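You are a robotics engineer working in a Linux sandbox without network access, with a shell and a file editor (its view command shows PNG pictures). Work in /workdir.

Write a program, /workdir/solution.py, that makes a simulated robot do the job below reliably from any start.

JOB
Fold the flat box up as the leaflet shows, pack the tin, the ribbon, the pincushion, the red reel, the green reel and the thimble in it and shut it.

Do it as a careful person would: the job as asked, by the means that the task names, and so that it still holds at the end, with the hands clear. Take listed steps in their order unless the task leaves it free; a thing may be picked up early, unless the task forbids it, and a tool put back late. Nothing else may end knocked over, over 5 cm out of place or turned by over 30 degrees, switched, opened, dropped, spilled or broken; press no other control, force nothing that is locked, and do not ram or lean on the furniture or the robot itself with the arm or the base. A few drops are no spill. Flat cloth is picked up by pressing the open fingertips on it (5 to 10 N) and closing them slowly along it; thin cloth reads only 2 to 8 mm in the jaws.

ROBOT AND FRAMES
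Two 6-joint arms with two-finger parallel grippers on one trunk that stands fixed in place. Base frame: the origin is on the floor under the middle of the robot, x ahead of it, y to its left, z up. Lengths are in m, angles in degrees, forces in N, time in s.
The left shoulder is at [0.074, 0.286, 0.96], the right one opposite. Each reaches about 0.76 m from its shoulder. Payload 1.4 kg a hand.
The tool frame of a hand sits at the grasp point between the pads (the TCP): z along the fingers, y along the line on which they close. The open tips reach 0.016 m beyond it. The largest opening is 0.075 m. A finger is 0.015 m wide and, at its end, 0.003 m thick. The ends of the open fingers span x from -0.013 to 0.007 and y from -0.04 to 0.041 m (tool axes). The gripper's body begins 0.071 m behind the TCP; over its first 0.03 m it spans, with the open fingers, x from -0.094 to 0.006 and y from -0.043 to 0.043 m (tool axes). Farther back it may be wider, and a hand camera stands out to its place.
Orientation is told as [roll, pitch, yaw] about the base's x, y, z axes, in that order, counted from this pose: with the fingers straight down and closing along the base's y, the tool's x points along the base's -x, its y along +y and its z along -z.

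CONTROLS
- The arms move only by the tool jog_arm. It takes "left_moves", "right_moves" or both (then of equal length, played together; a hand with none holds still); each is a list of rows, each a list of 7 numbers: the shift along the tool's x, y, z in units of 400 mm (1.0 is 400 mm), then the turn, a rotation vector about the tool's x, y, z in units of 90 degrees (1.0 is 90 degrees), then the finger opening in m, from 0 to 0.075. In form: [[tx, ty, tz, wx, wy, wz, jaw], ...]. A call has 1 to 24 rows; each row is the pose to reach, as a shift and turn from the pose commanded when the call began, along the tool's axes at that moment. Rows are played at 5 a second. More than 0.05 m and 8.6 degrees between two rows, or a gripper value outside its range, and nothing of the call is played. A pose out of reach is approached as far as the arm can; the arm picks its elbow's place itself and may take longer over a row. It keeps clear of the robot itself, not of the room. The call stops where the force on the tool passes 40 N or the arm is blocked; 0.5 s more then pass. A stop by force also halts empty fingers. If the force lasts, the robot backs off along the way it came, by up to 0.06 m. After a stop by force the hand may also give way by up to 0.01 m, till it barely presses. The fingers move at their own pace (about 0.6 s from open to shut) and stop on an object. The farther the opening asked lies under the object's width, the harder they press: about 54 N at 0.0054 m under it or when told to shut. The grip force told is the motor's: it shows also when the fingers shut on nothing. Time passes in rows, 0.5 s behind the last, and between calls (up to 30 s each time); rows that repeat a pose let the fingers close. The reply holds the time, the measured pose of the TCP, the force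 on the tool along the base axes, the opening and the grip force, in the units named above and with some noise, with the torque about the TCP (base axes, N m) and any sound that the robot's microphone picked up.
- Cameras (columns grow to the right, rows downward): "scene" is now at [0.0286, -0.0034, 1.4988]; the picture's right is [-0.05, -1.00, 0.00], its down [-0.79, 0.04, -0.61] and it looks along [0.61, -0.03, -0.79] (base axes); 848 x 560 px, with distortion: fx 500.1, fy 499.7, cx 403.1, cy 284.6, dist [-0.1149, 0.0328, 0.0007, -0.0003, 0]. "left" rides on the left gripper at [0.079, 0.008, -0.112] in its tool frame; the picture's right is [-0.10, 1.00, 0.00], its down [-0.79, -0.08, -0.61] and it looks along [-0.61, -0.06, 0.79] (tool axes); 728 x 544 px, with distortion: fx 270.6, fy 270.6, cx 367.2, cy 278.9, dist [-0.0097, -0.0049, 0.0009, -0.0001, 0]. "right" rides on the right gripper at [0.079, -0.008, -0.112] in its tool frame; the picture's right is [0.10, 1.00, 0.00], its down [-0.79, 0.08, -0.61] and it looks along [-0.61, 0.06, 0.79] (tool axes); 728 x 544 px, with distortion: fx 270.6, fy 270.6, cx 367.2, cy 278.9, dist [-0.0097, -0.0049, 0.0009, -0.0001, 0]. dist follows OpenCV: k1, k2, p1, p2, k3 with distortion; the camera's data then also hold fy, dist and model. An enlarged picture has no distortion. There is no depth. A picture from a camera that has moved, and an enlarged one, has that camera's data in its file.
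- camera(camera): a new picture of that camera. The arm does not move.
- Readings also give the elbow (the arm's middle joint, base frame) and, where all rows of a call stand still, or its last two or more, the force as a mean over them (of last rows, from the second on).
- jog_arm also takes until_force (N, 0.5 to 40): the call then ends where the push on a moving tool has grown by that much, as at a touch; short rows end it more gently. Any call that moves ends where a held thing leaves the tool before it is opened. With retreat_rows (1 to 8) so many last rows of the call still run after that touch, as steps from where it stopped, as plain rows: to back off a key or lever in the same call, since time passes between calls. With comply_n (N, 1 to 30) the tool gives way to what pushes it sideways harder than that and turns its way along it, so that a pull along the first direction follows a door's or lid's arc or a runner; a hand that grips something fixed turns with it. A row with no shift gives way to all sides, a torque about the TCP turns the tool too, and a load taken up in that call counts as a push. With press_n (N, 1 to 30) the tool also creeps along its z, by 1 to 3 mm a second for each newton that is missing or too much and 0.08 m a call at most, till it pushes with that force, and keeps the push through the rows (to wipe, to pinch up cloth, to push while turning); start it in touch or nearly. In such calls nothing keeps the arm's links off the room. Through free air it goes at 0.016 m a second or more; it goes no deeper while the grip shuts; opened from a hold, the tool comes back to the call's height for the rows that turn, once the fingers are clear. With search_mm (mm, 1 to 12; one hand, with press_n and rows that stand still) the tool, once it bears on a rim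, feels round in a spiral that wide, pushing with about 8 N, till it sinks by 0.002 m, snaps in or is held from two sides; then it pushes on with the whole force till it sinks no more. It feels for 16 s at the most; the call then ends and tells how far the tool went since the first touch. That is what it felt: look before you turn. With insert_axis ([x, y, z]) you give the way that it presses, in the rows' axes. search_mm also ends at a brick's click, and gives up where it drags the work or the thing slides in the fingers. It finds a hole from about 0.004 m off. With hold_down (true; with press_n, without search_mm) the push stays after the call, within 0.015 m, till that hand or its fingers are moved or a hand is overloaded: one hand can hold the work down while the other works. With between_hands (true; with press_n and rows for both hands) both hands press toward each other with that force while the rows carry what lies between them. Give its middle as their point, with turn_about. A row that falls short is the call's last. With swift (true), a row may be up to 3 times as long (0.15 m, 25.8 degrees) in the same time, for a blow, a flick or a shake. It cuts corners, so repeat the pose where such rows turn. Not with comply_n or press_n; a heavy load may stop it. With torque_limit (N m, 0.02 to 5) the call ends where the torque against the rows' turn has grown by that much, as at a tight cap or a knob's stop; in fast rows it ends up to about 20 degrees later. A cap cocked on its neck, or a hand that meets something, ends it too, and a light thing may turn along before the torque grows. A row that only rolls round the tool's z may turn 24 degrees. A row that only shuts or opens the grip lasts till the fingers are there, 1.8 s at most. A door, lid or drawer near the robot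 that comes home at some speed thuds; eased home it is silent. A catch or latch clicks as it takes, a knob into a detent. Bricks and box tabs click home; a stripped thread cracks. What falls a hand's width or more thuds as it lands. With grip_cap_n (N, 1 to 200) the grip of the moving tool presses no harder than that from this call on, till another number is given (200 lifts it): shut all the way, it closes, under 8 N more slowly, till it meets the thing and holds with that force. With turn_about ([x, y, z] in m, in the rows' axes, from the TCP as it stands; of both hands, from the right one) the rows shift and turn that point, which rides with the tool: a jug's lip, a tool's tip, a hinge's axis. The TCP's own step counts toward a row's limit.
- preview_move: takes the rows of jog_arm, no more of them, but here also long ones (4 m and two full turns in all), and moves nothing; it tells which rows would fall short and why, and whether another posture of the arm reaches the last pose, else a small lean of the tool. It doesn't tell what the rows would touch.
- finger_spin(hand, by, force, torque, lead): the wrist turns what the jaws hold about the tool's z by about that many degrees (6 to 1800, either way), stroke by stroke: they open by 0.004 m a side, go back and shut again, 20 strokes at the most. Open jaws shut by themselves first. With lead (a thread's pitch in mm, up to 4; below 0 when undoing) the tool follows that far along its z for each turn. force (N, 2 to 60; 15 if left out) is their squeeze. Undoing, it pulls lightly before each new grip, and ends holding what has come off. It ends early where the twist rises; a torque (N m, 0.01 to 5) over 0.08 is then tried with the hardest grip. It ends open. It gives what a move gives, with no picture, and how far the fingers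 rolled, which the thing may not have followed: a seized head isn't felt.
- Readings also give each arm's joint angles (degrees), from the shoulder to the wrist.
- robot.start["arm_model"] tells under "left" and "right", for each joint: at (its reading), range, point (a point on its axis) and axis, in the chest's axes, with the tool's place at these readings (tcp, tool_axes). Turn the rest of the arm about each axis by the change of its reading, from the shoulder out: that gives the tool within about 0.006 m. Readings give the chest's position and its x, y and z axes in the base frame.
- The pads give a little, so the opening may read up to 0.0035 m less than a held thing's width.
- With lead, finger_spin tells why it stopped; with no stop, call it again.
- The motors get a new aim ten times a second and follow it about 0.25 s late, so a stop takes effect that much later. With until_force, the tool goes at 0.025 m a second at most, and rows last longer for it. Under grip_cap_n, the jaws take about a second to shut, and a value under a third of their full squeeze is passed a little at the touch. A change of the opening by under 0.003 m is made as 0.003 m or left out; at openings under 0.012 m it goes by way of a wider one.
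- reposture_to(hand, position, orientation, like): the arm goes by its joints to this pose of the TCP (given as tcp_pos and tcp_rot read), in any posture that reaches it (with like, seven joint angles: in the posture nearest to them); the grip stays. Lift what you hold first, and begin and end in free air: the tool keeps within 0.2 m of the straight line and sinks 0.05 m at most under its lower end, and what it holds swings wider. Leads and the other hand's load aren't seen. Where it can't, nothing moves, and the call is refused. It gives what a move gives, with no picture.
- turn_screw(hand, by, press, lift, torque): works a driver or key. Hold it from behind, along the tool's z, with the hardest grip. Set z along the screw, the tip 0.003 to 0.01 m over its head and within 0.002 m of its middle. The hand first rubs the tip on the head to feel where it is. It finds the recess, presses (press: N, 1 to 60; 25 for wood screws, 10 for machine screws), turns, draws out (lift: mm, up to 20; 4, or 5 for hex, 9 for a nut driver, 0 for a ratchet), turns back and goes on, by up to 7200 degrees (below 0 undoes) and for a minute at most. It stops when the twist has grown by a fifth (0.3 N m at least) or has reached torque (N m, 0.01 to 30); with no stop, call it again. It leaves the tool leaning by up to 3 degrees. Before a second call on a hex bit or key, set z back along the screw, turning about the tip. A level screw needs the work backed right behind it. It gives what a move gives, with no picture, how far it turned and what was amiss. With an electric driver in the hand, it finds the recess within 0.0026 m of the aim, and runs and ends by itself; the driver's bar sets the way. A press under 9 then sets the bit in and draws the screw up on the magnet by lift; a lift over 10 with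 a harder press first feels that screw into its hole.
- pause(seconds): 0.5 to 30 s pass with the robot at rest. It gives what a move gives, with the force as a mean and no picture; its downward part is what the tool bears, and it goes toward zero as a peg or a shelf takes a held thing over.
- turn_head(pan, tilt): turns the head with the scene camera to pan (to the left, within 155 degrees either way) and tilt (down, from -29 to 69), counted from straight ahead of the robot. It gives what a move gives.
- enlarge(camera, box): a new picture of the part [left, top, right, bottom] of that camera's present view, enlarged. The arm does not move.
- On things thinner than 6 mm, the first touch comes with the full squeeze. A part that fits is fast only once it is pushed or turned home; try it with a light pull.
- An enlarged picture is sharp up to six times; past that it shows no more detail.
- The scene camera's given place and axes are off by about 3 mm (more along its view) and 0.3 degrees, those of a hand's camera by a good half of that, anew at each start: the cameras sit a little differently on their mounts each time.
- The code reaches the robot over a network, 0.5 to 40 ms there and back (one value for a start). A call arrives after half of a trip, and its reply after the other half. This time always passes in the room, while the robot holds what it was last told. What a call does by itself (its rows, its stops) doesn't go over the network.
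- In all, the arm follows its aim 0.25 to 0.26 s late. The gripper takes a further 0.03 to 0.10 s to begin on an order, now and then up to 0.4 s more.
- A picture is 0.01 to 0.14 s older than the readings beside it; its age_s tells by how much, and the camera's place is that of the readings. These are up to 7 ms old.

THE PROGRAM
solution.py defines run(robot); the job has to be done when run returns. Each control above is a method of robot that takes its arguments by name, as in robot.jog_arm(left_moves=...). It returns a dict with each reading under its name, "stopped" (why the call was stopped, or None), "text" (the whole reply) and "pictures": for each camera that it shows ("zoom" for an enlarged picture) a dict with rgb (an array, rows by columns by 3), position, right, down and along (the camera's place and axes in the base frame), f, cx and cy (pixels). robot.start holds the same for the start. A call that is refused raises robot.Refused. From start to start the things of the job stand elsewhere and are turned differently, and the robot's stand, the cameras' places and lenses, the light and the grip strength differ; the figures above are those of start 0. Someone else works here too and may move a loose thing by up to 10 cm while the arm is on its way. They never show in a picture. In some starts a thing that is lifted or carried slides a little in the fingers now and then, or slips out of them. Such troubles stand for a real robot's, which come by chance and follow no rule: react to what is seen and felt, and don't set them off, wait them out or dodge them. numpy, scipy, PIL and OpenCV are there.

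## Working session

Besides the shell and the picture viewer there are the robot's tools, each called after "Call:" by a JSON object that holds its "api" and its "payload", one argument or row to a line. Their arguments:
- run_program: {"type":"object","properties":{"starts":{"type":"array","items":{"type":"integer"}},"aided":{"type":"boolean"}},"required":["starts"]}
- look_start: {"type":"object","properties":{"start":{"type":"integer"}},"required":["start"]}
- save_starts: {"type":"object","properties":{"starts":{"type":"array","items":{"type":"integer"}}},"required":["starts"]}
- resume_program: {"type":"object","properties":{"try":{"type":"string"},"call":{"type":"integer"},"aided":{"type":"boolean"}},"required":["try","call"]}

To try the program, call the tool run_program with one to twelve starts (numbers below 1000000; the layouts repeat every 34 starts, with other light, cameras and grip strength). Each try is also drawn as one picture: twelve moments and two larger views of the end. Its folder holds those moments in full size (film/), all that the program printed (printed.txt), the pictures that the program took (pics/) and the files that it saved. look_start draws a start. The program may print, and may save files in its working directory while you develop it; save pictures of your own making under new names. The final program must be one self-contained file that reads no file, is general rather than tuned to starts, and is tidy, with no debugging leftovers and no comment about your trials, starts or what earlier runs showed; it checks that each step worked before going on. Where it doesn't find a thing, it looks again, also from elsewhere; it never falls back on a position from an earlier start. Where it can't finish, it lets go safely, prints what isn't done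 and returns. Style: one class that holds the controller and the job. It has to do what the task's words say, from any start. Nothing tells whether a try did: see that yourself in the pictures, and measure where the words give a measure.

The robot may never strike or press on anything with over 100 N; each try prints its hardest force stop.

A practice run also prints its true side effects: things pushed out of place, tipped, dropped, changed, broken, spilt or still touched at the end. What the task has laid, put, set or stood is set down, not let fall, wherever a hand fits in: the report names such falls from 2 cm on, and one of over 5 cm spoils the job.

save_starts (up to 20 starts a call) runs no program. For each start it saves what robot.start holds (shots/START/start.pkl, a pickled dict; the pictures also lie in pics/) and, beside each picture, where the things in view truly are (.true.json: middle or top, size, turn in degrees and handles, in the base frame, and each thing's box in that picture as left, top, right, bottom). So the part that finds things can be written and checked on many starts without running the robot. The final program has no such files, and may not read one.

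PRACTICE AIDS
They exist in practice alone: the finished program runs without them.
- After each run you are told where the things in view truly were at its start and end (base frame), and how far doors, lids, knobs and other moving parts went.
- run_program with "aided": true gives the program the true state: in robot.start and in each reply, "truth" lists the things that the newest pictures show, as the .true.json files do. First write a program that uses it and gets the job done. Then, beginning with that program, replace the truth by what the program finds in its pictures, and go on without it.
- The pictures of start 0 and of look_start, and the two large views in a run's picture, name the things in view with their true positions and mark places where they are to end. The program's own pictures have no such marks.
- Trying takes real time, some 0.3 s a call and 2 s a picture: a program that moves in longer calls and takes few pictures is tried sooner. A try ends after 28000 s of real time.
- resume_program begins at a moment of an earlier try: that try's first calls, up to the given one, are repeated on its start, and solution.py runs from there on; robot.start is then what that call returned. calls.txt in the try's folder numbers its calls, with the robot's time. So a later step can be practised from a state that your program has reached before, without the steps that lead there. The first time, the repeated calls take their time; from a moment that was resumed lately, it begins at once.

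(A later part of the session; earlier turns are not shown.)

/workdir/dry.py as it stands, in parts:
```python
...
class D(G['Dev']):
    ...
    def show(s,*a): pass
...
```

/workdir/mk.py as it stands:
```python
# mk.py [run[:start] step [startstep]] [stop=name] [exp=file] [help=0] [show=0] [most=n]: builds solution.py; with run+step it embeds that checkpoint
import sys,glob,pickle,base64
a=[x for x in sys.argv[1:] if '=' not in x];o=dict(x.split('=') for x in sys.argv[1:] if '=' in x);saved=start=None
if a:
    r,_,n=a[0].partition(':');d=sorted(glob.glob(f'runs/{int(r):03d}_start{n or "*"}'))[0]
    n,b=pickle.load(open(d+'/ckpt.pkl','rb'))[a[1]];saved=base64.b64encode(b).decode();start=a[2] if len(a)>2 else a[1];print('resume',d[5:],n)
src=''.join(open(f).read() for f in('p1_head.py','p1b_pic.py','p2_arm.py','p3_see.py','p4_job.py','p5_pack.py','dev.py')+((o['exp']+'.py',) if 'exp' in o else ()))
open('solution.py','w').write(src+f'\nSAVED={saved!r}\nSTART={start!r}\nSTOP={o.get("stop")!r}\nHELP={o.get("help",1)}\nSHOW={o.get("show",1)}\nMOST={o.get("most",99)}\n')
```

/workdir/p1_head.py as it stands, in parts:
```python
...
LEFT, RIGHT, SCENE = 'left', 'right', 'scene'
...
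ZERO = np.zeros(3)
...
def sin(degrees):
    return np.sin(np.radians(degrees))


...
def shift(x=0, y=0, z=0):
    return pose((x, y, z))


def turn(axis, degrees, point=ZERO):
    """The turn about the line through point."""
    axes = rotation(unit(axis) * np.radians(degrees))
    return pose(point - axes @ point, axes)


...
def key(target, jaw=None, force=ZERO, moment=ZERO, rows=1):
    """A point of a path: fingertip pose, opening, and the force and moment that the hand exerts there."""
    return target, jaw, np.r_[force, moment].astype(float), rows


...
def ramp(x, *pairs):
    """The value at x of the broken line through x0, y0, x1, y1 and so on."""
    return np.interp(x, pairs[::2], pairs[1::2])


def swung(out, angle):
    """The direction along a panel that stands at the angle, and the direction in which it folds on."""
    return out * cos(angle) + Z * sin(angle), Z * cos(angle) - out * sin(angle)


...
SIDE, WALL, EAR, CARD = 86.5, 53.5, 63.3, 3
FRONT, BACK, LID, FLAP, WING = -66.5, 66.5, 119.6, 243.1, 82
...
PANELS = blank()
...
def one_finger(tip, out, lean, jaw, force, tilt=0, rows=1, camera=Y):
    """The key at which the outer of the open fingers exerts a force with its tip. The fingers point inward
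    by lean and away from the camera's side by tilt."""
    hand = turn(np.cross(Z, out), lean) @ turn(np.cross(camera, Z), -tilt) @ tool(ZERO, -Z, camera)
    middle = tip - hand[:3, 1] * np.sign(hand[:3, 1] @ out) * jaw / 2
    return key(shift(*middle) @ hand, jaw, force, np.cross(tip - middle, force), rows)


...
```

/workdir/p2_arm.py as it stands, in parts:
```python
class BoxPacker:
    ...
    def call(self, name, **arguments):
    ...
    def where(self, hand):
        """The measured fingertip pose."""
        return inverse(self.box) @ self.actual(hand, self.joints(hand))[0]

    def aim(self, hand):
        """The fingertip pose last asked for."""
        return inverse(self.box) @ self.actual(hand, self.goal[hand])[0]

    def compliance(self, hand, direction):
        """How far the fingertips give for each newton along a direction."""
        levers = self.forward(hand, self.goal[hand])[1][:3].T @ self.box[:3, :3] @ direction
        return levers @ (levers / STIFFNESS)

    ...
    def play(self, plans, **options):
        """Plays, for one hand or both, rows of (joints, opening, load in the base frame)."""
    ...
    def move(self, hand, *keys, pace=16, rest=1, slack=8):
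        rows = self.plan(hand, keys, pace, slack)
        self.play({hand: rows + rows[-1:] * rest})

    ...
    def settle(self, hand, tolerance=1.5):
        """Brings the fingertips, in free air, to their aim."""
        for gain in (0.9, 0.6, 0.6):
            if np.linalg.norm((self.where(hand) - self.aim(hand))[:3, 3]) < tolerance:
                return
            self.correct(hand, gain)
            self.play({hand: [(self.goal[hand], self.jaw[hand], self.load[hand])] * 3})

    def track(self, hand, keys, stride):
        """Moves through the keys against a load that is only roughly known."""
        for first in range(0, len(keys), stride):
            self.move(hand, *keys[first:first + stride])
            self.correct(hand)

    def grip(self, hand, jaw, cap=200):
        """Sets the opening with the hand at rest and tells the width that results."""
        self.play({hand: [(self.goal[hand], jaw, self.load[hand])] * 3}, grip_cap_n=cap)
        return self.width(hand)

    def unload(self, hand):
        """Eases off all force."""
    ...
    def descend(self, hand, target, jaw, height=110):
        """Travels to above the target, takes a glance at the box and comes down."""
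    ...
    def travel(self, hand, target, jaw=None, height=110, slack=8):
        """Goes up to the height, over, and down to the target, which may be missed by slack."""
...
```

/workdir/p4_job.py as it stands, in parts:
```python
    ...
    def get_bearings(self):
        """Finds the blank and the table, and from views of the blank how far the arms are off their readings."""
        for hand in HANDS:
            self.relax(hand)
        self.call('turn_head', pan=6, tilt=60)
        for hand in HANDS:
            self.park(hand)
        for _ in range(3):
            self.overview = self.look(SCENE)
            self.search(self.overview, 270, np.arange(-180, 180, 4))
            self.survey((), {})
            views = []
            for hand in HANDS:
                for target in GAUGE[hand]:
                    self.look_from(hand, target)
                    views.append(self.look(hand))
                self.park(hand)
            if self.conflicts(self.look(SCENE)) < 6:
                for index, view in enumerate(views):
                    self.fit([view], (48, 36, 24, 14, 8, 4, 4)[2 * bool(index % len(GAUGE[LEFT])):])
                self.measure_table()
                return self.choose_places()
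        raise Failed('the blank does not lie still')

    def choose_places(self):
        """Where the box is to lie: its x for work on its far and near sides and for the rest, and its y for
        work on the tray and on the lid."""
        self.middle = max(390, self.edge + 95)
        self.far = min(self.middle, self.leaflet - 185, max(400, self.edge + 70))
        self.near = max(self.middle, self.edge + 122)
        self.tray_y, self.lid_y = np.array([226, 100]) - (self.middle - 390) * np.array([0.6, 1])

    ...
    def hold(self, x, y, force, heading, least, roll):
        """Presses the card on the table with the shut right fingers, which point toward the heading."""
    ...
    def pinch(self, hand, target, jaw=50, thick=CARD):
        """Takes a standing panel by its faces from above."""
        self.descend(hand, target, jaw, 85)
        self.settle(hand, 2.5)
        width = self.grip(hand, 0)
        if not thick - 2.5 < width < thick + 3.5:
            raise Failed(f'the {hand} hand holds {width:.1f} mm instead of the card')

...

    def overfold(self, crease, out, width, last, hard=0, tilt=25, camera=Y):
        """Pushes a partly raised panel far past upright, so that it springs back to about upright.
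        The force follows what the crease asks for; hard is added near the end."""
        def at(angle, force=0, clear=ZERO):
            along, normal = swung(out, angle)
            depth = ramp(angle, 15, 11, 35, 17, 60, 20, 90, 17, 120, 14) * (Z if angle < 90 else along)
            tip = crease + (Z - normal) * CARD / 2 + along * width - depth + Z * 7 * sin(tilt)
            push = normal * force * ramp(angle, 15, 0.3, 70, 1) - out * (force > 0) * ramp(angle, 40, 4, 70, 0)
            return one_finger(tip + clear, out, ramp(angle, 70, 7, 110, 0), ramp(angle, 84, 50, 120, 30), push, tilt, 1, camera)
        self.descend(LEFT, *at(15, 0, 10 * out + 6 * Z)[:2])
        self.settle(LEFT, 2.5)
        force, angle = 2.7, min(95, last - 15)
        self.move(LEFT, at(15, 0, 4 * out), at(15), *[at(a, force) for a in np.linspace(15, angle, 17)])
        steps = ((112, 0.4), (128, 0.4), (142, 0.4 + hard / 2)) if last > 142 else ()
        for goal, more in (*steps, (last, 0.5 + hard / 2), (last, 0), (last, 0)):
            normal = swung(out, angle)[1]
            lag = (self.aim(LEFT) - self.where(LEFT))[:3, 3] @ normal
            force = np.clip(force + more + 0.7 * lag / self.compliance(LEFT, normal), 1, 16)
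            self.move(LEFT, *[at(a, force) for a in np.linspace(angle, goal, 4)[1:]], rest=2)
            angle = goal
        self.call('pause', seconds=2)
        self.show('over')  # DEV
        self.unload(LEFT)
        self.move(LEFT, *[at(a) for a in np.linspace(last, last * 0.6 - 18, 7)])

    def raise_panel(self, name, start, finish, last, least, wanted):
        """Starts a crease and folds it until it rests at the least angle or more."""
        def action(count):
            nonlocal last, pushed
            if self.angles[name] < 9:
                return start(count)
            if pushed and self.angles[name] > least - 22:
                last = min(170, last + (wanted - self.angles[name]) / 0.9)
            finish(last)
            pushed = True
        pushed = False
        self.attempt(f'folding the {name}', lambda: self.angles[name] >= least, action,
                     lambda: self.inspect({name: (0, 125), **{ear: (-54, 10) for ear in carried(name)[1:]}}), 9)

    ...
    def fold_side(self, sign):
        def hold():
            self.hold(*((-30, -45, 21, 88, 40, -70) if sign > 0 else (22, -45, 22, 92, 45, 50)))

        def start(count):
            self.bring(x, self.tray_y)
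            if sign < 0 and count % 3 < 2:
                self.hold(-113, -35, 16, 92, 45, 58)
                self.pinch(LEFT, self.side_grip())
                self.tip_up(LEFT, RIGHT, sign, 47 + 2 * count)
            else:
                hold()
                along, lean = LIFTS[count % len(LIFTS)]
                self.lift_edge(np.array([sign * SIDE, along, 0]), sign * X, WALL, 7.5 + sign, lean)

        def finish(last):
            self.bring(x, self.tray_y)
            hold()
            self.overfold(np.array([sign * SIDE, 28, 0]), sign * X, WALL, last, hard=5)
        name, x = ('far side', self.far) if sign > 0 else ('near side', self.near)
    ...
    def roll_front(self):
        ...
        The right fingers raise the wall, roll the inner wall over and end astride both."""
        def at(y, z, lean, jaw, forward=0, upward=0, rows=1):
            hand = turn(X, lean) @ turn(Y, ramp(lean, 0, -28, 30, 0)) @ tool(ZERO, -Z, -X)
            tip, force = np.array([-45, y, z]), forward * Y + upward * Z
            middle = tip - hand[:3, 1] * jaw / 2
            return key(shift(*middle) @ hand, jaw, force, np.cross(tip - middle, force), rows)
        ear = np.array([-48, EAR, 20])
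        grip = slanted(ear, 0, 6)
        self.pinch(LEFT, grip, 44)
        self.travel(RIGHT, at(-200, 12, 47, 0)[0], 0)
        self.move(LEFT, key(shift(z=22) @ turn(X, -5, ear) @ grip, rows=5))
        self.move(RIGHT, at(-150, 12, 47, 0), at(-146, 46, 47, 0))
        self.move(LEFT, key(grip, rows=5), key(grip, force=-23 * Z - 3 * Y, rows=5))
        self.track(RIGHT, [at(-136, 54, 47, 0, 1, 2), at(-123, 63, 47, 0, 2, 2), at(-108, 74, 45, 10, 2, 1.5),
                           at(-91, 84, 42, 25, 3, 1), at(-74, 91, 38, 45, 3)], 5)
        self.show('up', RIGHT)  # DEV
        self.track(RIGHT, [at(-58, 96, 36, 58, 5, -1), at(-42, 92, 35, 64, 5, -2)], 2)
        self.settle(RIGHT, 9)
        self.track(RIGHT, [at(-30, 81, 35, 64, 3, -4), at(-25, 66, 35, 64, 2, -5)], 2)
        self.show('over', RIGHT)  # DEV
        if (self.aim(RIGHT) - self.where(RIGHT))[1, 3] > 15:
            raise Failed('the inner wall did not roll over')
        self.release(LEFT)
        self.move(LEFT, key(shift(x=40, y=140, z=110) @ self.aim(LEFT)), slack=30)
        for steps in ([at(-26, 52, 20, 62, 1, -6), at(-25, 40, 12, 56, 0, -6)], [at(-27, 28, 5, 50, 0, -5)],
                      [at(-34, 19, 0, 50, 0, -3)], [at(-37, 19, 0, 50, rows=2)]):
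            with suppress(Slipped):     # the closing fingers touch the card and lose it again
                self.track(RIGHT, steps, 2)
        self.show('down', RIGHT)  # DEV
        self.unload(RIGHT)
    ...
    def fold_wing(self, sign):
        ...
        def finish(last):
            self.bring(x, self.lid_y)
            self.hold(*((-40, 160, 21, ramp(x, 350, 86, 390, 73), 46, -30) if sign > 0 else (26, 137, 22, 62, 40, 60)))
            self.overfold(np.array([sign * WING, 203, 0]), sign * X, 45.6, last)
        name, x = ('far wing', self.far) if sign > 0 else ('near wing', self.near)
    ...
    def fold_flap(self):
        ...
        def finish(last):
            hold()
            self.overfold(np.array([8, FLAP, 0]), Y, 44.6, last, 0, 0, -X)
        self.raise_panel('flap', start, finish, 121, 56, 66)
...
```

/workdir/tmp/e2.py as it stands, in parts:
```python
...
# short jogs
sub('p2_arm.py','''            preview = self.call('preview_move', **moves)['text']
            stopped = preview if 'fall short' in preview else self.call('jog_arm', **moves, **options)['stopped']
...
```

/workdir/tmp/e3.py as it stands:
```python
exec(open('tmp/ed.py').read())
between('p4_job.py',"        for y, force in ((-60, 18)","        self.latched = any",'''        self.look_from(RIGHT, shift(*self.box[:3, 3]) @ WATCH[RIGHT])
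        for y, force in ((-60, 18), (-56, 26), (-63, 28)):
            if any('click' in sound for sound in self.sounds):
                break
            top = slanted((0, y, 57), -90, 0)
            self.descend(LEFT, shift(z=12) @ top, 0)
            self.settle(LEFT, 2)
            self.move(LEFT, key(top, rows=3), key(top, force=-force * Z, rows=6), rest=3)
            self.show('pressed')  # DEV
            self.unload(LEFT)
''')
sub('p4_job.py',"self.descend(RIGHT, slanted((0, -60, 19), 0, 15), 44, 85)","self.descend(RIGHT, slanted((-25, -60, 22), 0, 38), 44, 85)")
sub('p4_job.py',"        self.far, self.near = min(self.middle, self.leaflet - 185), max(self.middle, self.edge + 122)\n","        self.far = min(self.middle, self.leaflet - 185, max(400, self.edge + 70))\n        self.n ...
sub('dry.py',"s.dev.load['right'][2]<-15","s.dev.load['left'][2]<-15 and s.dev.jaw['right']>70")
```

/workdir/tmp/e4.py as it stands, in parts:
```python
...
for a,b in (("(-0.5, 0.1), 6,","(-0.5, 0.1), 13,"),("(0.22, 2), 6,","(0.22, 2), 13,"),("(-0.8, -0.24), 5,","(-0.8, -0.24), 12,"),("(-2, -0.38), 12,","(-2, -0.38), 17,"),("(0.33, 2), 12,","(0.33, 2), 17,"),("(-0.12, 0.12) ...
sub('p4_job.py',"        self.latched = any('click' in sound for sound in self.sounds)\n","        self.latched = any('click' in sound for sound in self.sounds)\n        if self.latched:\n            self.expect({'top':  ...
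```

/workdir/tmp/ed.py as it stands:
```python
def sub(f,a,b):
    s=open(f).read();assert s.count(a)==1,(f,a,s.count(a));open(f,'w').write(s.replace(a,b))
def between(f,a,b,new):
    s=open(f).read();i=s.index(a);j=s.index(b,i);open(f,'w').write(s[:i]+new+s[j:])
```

```bash
cd /workdir && cp p2_arm.py p4_job.py bak/ && cat > tmp/e.py <<'E'
import sys;sys.path.insert(0,'tmp')
from ed import *
between('p4_job.py','    def overfold(','    def raise_panel(','''    def overfold(self, name, along_crease, width, last, hard=0, tilt=25, camera=Y):
        """Pushes a partly raised panel far past upright, so that it springs back to about upright. The finger
        follows the edge's arc, with the force that the crease asks for; hard is added near the end."""
        _, point, out, _ = PANELS[name]
        crease, angle = point + along_crease * np.abs(np.cross(Z, out)), np.clip(self.angles[name] - 2, 15, 50)
        first_depth = min(18, width * sin(angle) - ramp(angle, 15, 1, 22, 4))

        def at(angle, force=0, clear=ZERO, rows=1):
            along, normal = swung(out, angle)
            depth = ramp(angle, 45, first_depth, 68, 19, 90, 17, 120, 14) * (Z if angle < 90 else along)
            tip = crease + (Z - normal) * CARD / 2 + along * width - depth + Z * 7 * sin(tilt)
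            push = normal * force * ramp(angle, 15, 0.3, 70, 1) - out * (force > 0) * ramp(angle, 40, 4, 70, 0)
            return one_finger(tip + clear, out, ramp(angle, 70, 7, 110, 0), ramp(angle, 84, 50, 120, 30), push, tilt, rows, camera)
        self.descend(LEFT, *at(angle, 0, 12 * out + 18 * Z)[:2])
        self.settle(LEFT, 2.5)
        force, upright = 2.7, min(95, last - 15)
        self.move(LEFT, at(angle, 0, 8 * out + 2 * Z, 4), at(angle, rows=2), at(angle, force, rows=3),
                  *[at(a, force) for a in np.linspace(angle, upright, 14)])
        self.show('upright')  # DEV
        angle, steps = upright, ((112, 0.4), (128, 0.4), (142, 0.4 + hard / 2)) if last > 142 else ()
        for goal, more in (*steps, (last, 0.5 + hard / 2), (last, 0), (last, 0)):
            normal = swung(out, angle)[1]
            lag = (self.aim(LEFT) - self.where(LEFT))[:3, 3] @ normal
            force = np.clip(force + more + np.clip(0.7 * lag / self.compliance(LEFT, normal), -3, 2.5), 1, 16)
            self.move(LEFT, *[at(a, force) for a in np.linspace(angle, goal, 4)[1:]], rest=2)
            angle = goal
        self.call('pause', seconds=2)
        self.show('over')  # DEV
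        self.unload(LEFT)
        self.move(LEFT, *[at(a) for a in np.linspace(last, last * 0.6 - 18, 7)])

''')
sub('p4_job.py',"self.overfold(np.array([sign * SIDE, 28, 0]), sign * X, WALL, last, hard=5)","self.overfold(name, 28, WALL, last, hard=5)")
sub('p4_job.py',"self.overfold(np.array([sign * WING, 203, 0]), sign * X, 45.6, last)","self.overfold(name, 200, 45.6, last)")
sub('p4_job.py',"self.overfold(np.array([8, FLAP, 0]), Y, 44.6, last, 0, 0, -X)","self.overfold('flap', 8, 44.6, last, 0, 0, -X)")
sub('p4_job.py',"self.near = max(self.middle, self.edge + 122)","self.near = max(self.middle, min(404, self.leaflet - 145), self.edge + 122)")
sub('p4_job.py',"self.hold(-113, -35, 16, 92, 45, 58)","self.hold(-113, -35, 16, 99, 45, 58)")
sub('p2_arm.py','''        self.play({hand: [(self.goal[hand], jaw, self.load[hand])] * 3}, grip_cap_n=cap)
        return''','''        for _ in range(3):
            with suppress(Slipped):     # closing fingers may touch something and lose it again
                self.play({hand: [(self.goal[hand], jaw, self.load[hand])] * 3}, grip_cap_n=cap)
                break
        return''')
sub('p4_job.py','''        self.pinch(LEFT, grip, 44)
        self.travel(RIGHT, at(-200, 12, 47, 0)[0], 0)
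        self.move(LEFT, key(shift(z=22) @ turn(X, -5, ear) @ grip, rows=5))
        self.move(RIGHT, at(-150, 12, 47, 0), at(-146, 46, 47, 0))
        self.move(LEFT, key(grip, rows=5), key(grip, force=-23 * Z - 3 * Y, rows=5))
        self.track(RIGHT, [at(-136, 54, 47, 0, 1, 2), at(-123, 63, 47, 0, 2, 2), at(-108, 74, 45, 10, 2, 1.5),
                           at(-91, 84, 42, 25, 3, 1), at(-74, 91, 38, 45, 3)], 5)
        self.show('up', RIGHT)  # DEV
        self.track(RIGHT, [at(-58, 96, 36, 58, 5, -1), at(-42, 92, 35, 64, 5, -2)], 2)
''','''        self.pinch(LEFT, grip, 44)
        if self.angles['front'] < 30:
            self.travel(RIGHT, at(-200, 12, 47, 0)[0], 0)
            self.move(LEFT, key(shift(z=22) @ turn(X, -5, ear) @ grip, rows=5))
            self.move(RIGHT, at(-150, 12, 47, 0), at(-146, 46, 47, 0))
            path = [at(-136, 54, 47, 0, 1, 2), at(-123, 63, 47, 0, 2, 2), at(-108, 74, 45, 10, 2, 1.5), at(-91, 84, 42, 25, 3, 1)]
        else:
            self.travel(RIGHT, at(-165, 62, 45, 25)[0], 25)
            path = [at(-105, 68, 45, 25, 2, 1), at(-89, 80, 42, 35, 3, 1)]
        self.move(LEFT, key(grip, rows=5), key(grip, force=-23 * Z - 3 * Y, rows=5))
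        self.track(RIGHT, path + [at(-74, 91, 38, 45, 3)], 5)
        self.show('up', RIGHT)  # DEV
        self.track(RIGHT, [at(-58, 96, 36, 58, 5, -1), at(-42, 92, 35, 64, 5, -2)], 2)
''')
E
python3 tmp/e.py; sed -n '/^# front/,$p' runs/069_start83/dev.txt | cut -c1-170 | head -50
```

```text
# front 536 t530
 > folding the front wall 0 536
  541 g l [-0.3 -0.7 -0. ] off(-3,-1,2 y0.3)
   562 up r(-44,-85,83.4) e(1,7,6) w44.4 f(-4,-6,0) nbe=93 fro=89 top=6 inn=5 box(-1,0,3 y3 t1)
   567 over r(-44,-54,43.3) e(1,-3,-4) w64.2 f(-2,-6,6) nbe=93 fro=90 top=70 inn=20 box(-1,0,1 y3 t0)
   584 down r(-38,-56,22.5) e(7,6,3) w50.5 f(2,8,-2) fro=89 top=97 inn=34 box(5,-9,2 y2 t0)
   stopped stopped in row 3 (right hand): the held thing left the tool; the commanded pose is now the measured one 586
   restate r(-41,-58,20.4) e(0,-0,-0) w50.1 f(1,-1,0)
!! folding the front wall: the arm was stopped: stopped in row 3 (right hand): the held thing left the tool; the commanded pose is now the measured one
  596 S (374,218,1.7) off(-4,-0,2 y0.3) fro=50/51 top=47/56 inn=27/16 c [0, 0, 0]
 > folding the front wall 1 596
 > placing the box 0 596
  601 g l [ 0.7  1.2 -0. ] off(-3,1,2 y0.4)
  624 S (395,228,-0.1) off(-3,0,2 y0.1) top=48/56 inn=24/16 c [0, 0, 0]
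  629 g l [ 0.5 -1.1 -0. ] off(-3,-1,2 y0.2)
   652 up r(-45,-79,87.7) e(-0,12,11) w44.9 f(-4,-5,1) top=56 inn=16 box(-4,-2,2 y0 t0)
   657 over r(-41,-62,68.5) e(4,-11,21) w63.6 f(-3,-11,18) top=99 inn=15 box(-4,-2,1 y0 t0)
   674 down r(-43,-55,16.2) e(2,7,-3) w51.2 f(4,6,-1) ns=85 fro=16 top=60 nfe=71 inn=17 box(-11,40,2 y0 t0)
   679 squeezed r(-37,-41,49.6) e(8,21,31) w4.0 f(-1,1,5) ns=51 fro=77 top=13 nfe=81 inn=-4 box(-6,39,2 y0 t0)
!! folding the front wall: the rolled wall is 4 mm thick
  692 S (383,284,-4.1) off(-4,-1,2 y0.1) fro=28/29 top=51/41 inn=-3/8 c [0, 0, 0]
 > folding the front wall 2 692
 > placing the box 0 692
  697 g l [ 0.9  1.2 -0. ] off(-3,0,2 y0.1)
  714 S (388,229,0.5) off(-3,-0,2 y-0.5) inn=3/8 ffe=92/87 nfe=88/83 c [0, 0, 0]
  719 g l [-0.4 -0.8 -0.1] off(-3,-1,2 y-0.3)
   742 up r(-41,-79,92.2) e(4,13,15) w45.0 f(-3,-5,2) fro=46 top=62 nfe=83 inn=12 box(-7,-9,2 y-3 t0)
   747 over r(-40,-61,69.8) e(5,-10,22) w63.4 f(-4,-12,19) ns=83 fro=40 top=101 nfe=94 inn=14 ffe=88 box(-7,-9,1 y-3 t0)
   restate r(-45,-60,16.9) e(0,-1,-0) w49.9 f(-2,-6,8)
!! folding the front wall: the arm was stopped: right hand would fall short: row 1, 2, 3 (row 1: the arm would meet the robot's body; short by 0.012 m and 4.0 degr
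  770 S (374,242,-3.5) off(-4,0,2 y-0.5) fro=15/15 top=61/90?? inn=41/10?? ffe=93/87 c [0, 0, 0]
 > folding the front wall 3 770
 > placing the box 0 770
  775 g l [ 0.9  1.1 -0.1] off(-3,1,2 y-0.3)
  798 S (397,231,0.4) off(-3,0,2 y-0.4) top=62/90?? inn=40/10?? ffe=92/87 c [0, 0, 0]
  803 g l [ 0.3 -1.5 -0. ] off(-3,-1,2 y-0.3)
   824 up r(-44,-77,88.1) e(1,15,11) w45.0 f(-3,-4,1) ns=91 top=91 inn=10 box(-7,-5,2 y-1 t0)
   829 over r(-43,-45,55.3) e(2,6,8) w63.1 f(-4,-1,7) ns=92 fro=-0 top=115 inn=14 box(-7,-5,2 y-2 t0)
   846 down r(-37,-50,22.9) e(8,12,4) w50.4 f(4,8,-1) nbe=73 top=90 nfe=106 inn=10 box(-21,-31,2 y-8 t0)
   851 squeezed r(-46,-68,15.9) e(-1,-6,-3) w1.9 f(-2,-4,1) nbe=73 ns=88 fro=13 top=89 nfe=101 inn=10 box(-21,-21,2 y-10 t0)
!! folding the front wall: the rolled wall is 2 mm thick
  864 S (378,213,-10.7) off(-4,-1,2 y-0.3) fro=13/13 top=61/89?? inn=40/10?? c [0, 0, 0]
FAILED folding the front wall did not work
```

```bash
cd /workdir && cat > tmp/e.py <<'E'
import sys;sys.path.insert(0,'tmp')
from ed import *
between('p4_job.py',"""        self.pinch(LEFT, grip, 44)
        if self.angles['front'] < 30:""","        self.show('over', RIGHT)  # DEV","""        self.pinch(LEFT, grip, 44)
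        if self.angles['front'] < 30:
            self.travel(RIGHT, *at(-200, 12, 47, 0)[:2])
            self.move(LEFT, key(shift(z=22) @ turn(X, -5, ear) @ grip, rows=5))
            self.move(RIGHT, at(-150, 12, 47, 0), at(-146, 46, 47, 0))
            self.move(LEFT, key(grip, rows=5), key(grip, force=-23 * Z - 3 * Y, rows=5))
            self.track(RIGHT, [at(-136, 54, 47, 0, 1, 2), at(-123, 63, 47, 0, 2, 2), at(-108, 74, 45, 10, 2, 1.5),
                               at(-91, 84, 42, 25, 3, 1), at(-74, 91, 38, 45, 3)], 5)
            self.show('up', RIGHT)  # DEV
            self.track(RIGHT, [at(-58, 96, 36, 58, 5, -1), at(-42, 92, 35, 64, 5, -2)], 2)
            self.settle(RIGHT, 9)
            self.track(RIGHT, [at(-30, 81, 35, 64, 3, -4), at(-25, 66, 35, 64, 2, -5)], 2)
        else:
            self.travel(RIGHT, *at(-120, 66, 35, 64)[:2])
            self.move(LEFT, key(grip, force=-23 * Z - 3 * Y, rows=5))
            self.track(RIGHT, [at(-90, 66, 35, 64, 2), at(-60, 68, 35, 64, 3), at(-40, 68, 35, 64, 4, -2),
                               at(-25, 66, 35, 64, 2, -5)], 2)
""")
E
python3 tmp/e.py; python3 mk.py help=0 most=6; (python3 dry.py 1 -q & python3 dry.py 1 jx=-12 -q & python3 dry.py 4 jx=-12 -q; wait) 2>&1 | cut -c1-400; cat e3.py | head -20
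```

```text
  fw     !! cplate -3@468r28[174  38 780]:descend<pinch
  pack   !! cplate 3@784r28[ 179 -191  859]:pick<stow
  shut   !! card -33@918l:together<both
end done | 0 troubles, 946 calls 49 s
  pack   !! cplate 3@820r28[ 179 -191  859]:pick<stow
  shut   !! card -33@954l:together<both
end done | 0 troubles, 982 calls 49 s
  room   !! cplate 3@40r28[ 181 -290  851]:pick<succeeds
  fw     !! cplate -3@492r28[174  38 780]:descend<pinch
  pack   !! cplate 3@806r28[ 178 -256  861]:pick<stow
  shut   !! card -33@968l:together<both
end done rib1 | 0 troubles, 996 calls 59 s
def guard(s):
    for h in HANDS: s.relax(h)
    for h in HANDS: s.park(h)
    R=[]
    for h,ys,os in((RIGHT,(-170,40,160),[(0,0,0),(0,15,0),(0,28,0),(0,38,0),(0,50,0),(45,30,0),(90,30,0),(75,46,-30),(90,45,50),(88,40,-70),(30,10,0),(60,10,-60)]),(LEFT,(290,180),[(0,6,0),(0,30,0),(-90,25,0),(-90,0,0),(90,0,0),(-90,47,-90)])):
        for y in ys:
            s.look_from(h,slanted((400,y,860),0 if y<0 or h==LEFT else 40,25))
            for z in(760,830):
                for o in os:
                    P=[slanted((x,y,z),*o) for x in np.arange(390,160,-10)];Q=[s.posture(h,p) for p in P];k=[i for i,q in enumerate(Q) if q[1]<.5]
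                    if not k: continue
                    Q=[Q[i][0] for i in k];T=[s.forward(h,q)[0]@inverse(TIP) for q in Q]
                    rows=[np.r_[t[:3,3]/400,rotation_vector(t[:3,:3])/(np.pi/2),.03].tolist() for t in [inverse(s.sent[h])@t for t in T]]
                    R.append((h,y,z,o,Q,s.call('preview_move',**{h+'_moves':rows})['text']))
        s.park(h)
    pickle.dump((s.chain,R),open('guard.pkl','wb'))
STEPS=lambda d:[('g',lambda:guard(d)),('x',None)]
```

```bash
cd /workdir && grep -n "slanted((-35, -63, 33)\|def overfold\|self.near = \|self.hold(-113" p4_job.py && grep -n "suppress" p2_arm.py && cat dry.py | head -60
```

```text
79:        self.near = max(self.middle, min(404, self.leaflet - 145), self.edge + 122)
136:    def overfold(self, name, along_crease, width, last, hard=0, tilt=25, camera=Y):
274:                self.hold(-113, -35, 16, 99, 45, 58)
407:            self.pinch(RIGHT, slanted((-35, -63, 33), 0, 50) if sign > 0 else slanted((15, -63, 26), 0, 15), 40, 9.8)
218:            with suppress(Slipped):     # closing fingers may touch something and lose it again
# kinematic mock: dry.py [start] [far=..] [near=..] [-v] [-q] [@call]; reports limits, hand-hand and plate clearances per step (needs a build without checkpoint)
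import pickle,sys,json,numpy as np,cv2,copy
G={};exec(open('solution.py').read(),G);globals().update({k:G[k] for k in('pose','rotation','rotation_vector','Rotation','inverse','apply','TIP','DOWN','HANDS','shift','turn','Z','PLACE','ANGLES','CREASES','THINGS','SLABS','SCENE')})
G.update(SAVED=None,START=None,SHOW=0,MOST=2)
ROWS=[int(a[1:]) for a in sys.argv if a[0]=='@'];O=dict(a.split('=') for a in sys.argv if '=' in a);N=([int(a) for a in sys.argv[1:] if a.isdigit()]+[19])[0];G['STOP']=O.get('stop',G['STOP'])
def links(K,h,q):
    c=K.chain[h];T=np.eye(4);P=[];A=[]
    for p,a,d in zip(c['points'],c['axes'],q-c['zero']):
        P.append(apply(T,p));A.append(T[:3,:3]@a);R=rotation(a*d);T=T@pose(p-R@p,R)
    return T@c['tip']@inverse(TIP),P,A
def spheres(K,h,q,jaw):
    T,P,A=links(K,h,q);L=[]
    for s in(-1,1):
        L+=[(-3,s*(jaw/2+2),8,6),(-8,s*(jaw/2+4),-8,10),(-8,s*(jaw/2+7),-30,13),(-32,s*(jaw/2+7),-32,13)]+[(x,s*(jaw/2+12),-58,14) for x in(-8,-30,-52,-74)]
    L+=[(x,y,-84,16) for x in(-10,-44,-78) for y in(-29,0,29)]+[(-44,0,z,31) for z in(-105,-130,-155)]+[(90,0,-122,18),(55,0,-127,8),(20,0,-127,8)]
    L=np.array(L);C2=[P[4],P[4]-A[4]*40,P[3]]+[P[3]+(P[2]-P[3])*f for f in(.2,.4,.6,.8,1)]
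    return np.vstack([apply(T,L[:,:3]),C2]),np.r_[L[:,3],[32,34]+[36]*6]
def ST():
    f=sys._getframe();o=[]
    while f: o.append(f.f_code.co_name);f=f.f_back
    o=o[o.index('play')+1:];return '<'.join([x for x in o if x not in('move','<lambda>','run','<module>','travel','attempt','act','action')][:2])
LIM=dict(cmd=24,cplate=5,hands=20,low=10,leaf=15,item=5,card=6)
class Width(float):
    def __new__(c,v=.003): return float.__new__(c,v)
    __array_ufunc__=None
    def __mul__(s,o): return Width(float(s)*o)
    def __lt__(s,o): return o>20 and sys._getframe(1).f_code.co_name=='pick' or o>40 or 'set_down' not in sys._getframe(1).f_code.co_name
    def __gt__(s,o): return True
class Mock:
    class Refused(Exception):pass
    def __init__(s,n):
        s.start=pickle.load(open(f'shots/{n}/start.pkl','rb'));s.K=G['BoxPacker'](s);s.pics=s.start['pictures']
        s.st=dict(s.start);s.q={h:s.K.joints(h) for h in HANDS};s.jaw={h:75 for h in HANDS};s.m={};s.name=''
        s.T={t['name']:t for t in json.load(open(f'shots/{n}/pics/000_scene.true.json'))['things']}
    def sense(s,h):
        q=s.dev.goal[h];T=links(s.K,h,q)[0];s.st[h+'_tcp_pos']=(T[:3,3]/1000).tolist();s.st[h+'_tcp_rot']=Rotation.from_matrix(T[:3,:3]@DOWN).as_euler('xyz',degrees=True).tolist();s.st[h+'_joint angles']=np.insert(np.degrees(q),2,0).tolist()
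    def note(s,k,v,h=''):
        if round(v)<s.m.get(k,(999,))[0]: s.m[k]=(round(v),s.dev.count+1,h,ST())
    def rows(s,plans):
        d=s.dev;keep={k:copy.deepcopy(getattr(d,k)) for k in('lead','goal','strain','load')}
        card=np.vstack([apply(F,SLABS[n][0][::2]) for n,F in d.panels().items()]);card=card[card[:,2]>748]
        for i in range(max(map(len,plans.values()))):
            for h,p in plans.items(): s.q[h],s.jaw[h],ld=p[min(i,len(p)-1)];d.commands(h,s.q[h],ld)
            C={h:d.goal[h]+d.strain[h]+d.lead[h] if h in d.goal else s.q[h] for h in HANDS}
            (a,r),(b,_),(a1,_),(b1,_)=[spheres(s.K,h,Q[h],s.jaw[h]) for Q in(s.q,C) for h in HANDS]
            gap=lambda a,b:np.linalg.norm(a[:,None]-b,axis=2)-r[:,None]-r
            if d.count+1 in ROWS: print(i+1,[(round(g.min()),np.unravel_index(g.argmin(),g.shape)) for g in(gap(a,b),gap(a1,b1))],[np.degrees(s.q[h]).round() for h in plans])
            s.note('cmd',gap(a1,b1).min());s.note('hands',gap(a,b).min())
            for h,c,c1 in(('left',a,a1),('right',b,b1)):
                if h not in plans: continue
                g=np.hypot(np.maximum(c1[:,0]-160,0),np.maximum(np.abs(c1[:,2]-818)-32,0))-r-np.r_[[12]*16,[25]*12,0,0,0,[15]*8];s.note('cplate',g.min(),h[0]+str(g.argmin())+str(c1[g.argmin()].round().astype(int)));k=np.r_[4:8,12:len(r)]
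                s.note('low',(c[k,2]-r[k]).min()-740,h[0])
                if hasattr(d,'leaflet'): s.note('leaf',(d.leaflet+(c[:,2]-740)*.25-c[:,0]-r)[(c[:,2]<1010)&(c[:,1]>0)&(c[:,1]<450)].min(initial=999),h[0])
                if len(card): s.note('card',(np.linalg.norm(c[16:,None]-card,axis=2)-r[16:,None]).min(),h[0])
                if s.name not in('room','pack'):
                    for n,p in d.places.items(): s.note('item',(np.hypot(np.maximum(np.hypot(*(c-p).T[:2])-THINGS[n].radius,0),np.maximum(c[:,2]-740-THINGS[n].height,0))-r).min(),h[0]+n[:3])
        d.__dict__.update(keep)
    def jog_arm(s,**k):
        s.st['clock']+=9
        for h in HANDS:
```

```bash
cd /workdir && sed -i 's/slanted((-35, -63, 33), 0, 50)/slanted((-32, -63, 33), 0, 45)/' p4_job.py && python3 mk.py help=0 most=6; (python3 dry.py 1 jx=-12 -q & python3 dry.py 4 jx=-12 -q & python3 dry.py 14 jx=12 -q; wait) 2>&1 | cut -c1-300; nproc
```

```text
  pack   !! cplate 2@758r28[ 180 -301  851]:pick<stow
  shut   !! card -33@946l:together<both
end done box2 box3 | 0 troubles, 974 calls 50 s
  fw     !! cplate 1@468r28[179  38 794]:descend<pinch
  pack   !! cplate 3@784r28[ 179 -191  859]:pick<stow
  shut   !! card -33@918l:together<both
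end done | 0 troubles, 946 calls 50 s
  room   !! cplate 3@40r28[ 181 -290  851]:pick<succeeds
  fw     !! cplate 1@492r28[179  38 794]:descend<pinch
  pack   !! cplate 3@806r28[ 178 -256  861]:pick<stow
  shut   !! card -33@968l:together<both
end done rib1 | 0 troubles, 996 calls 56 s
2
```

```bash
cd /workdir && python3 mk.py help=0 most=6
```

```text
(no output)
```

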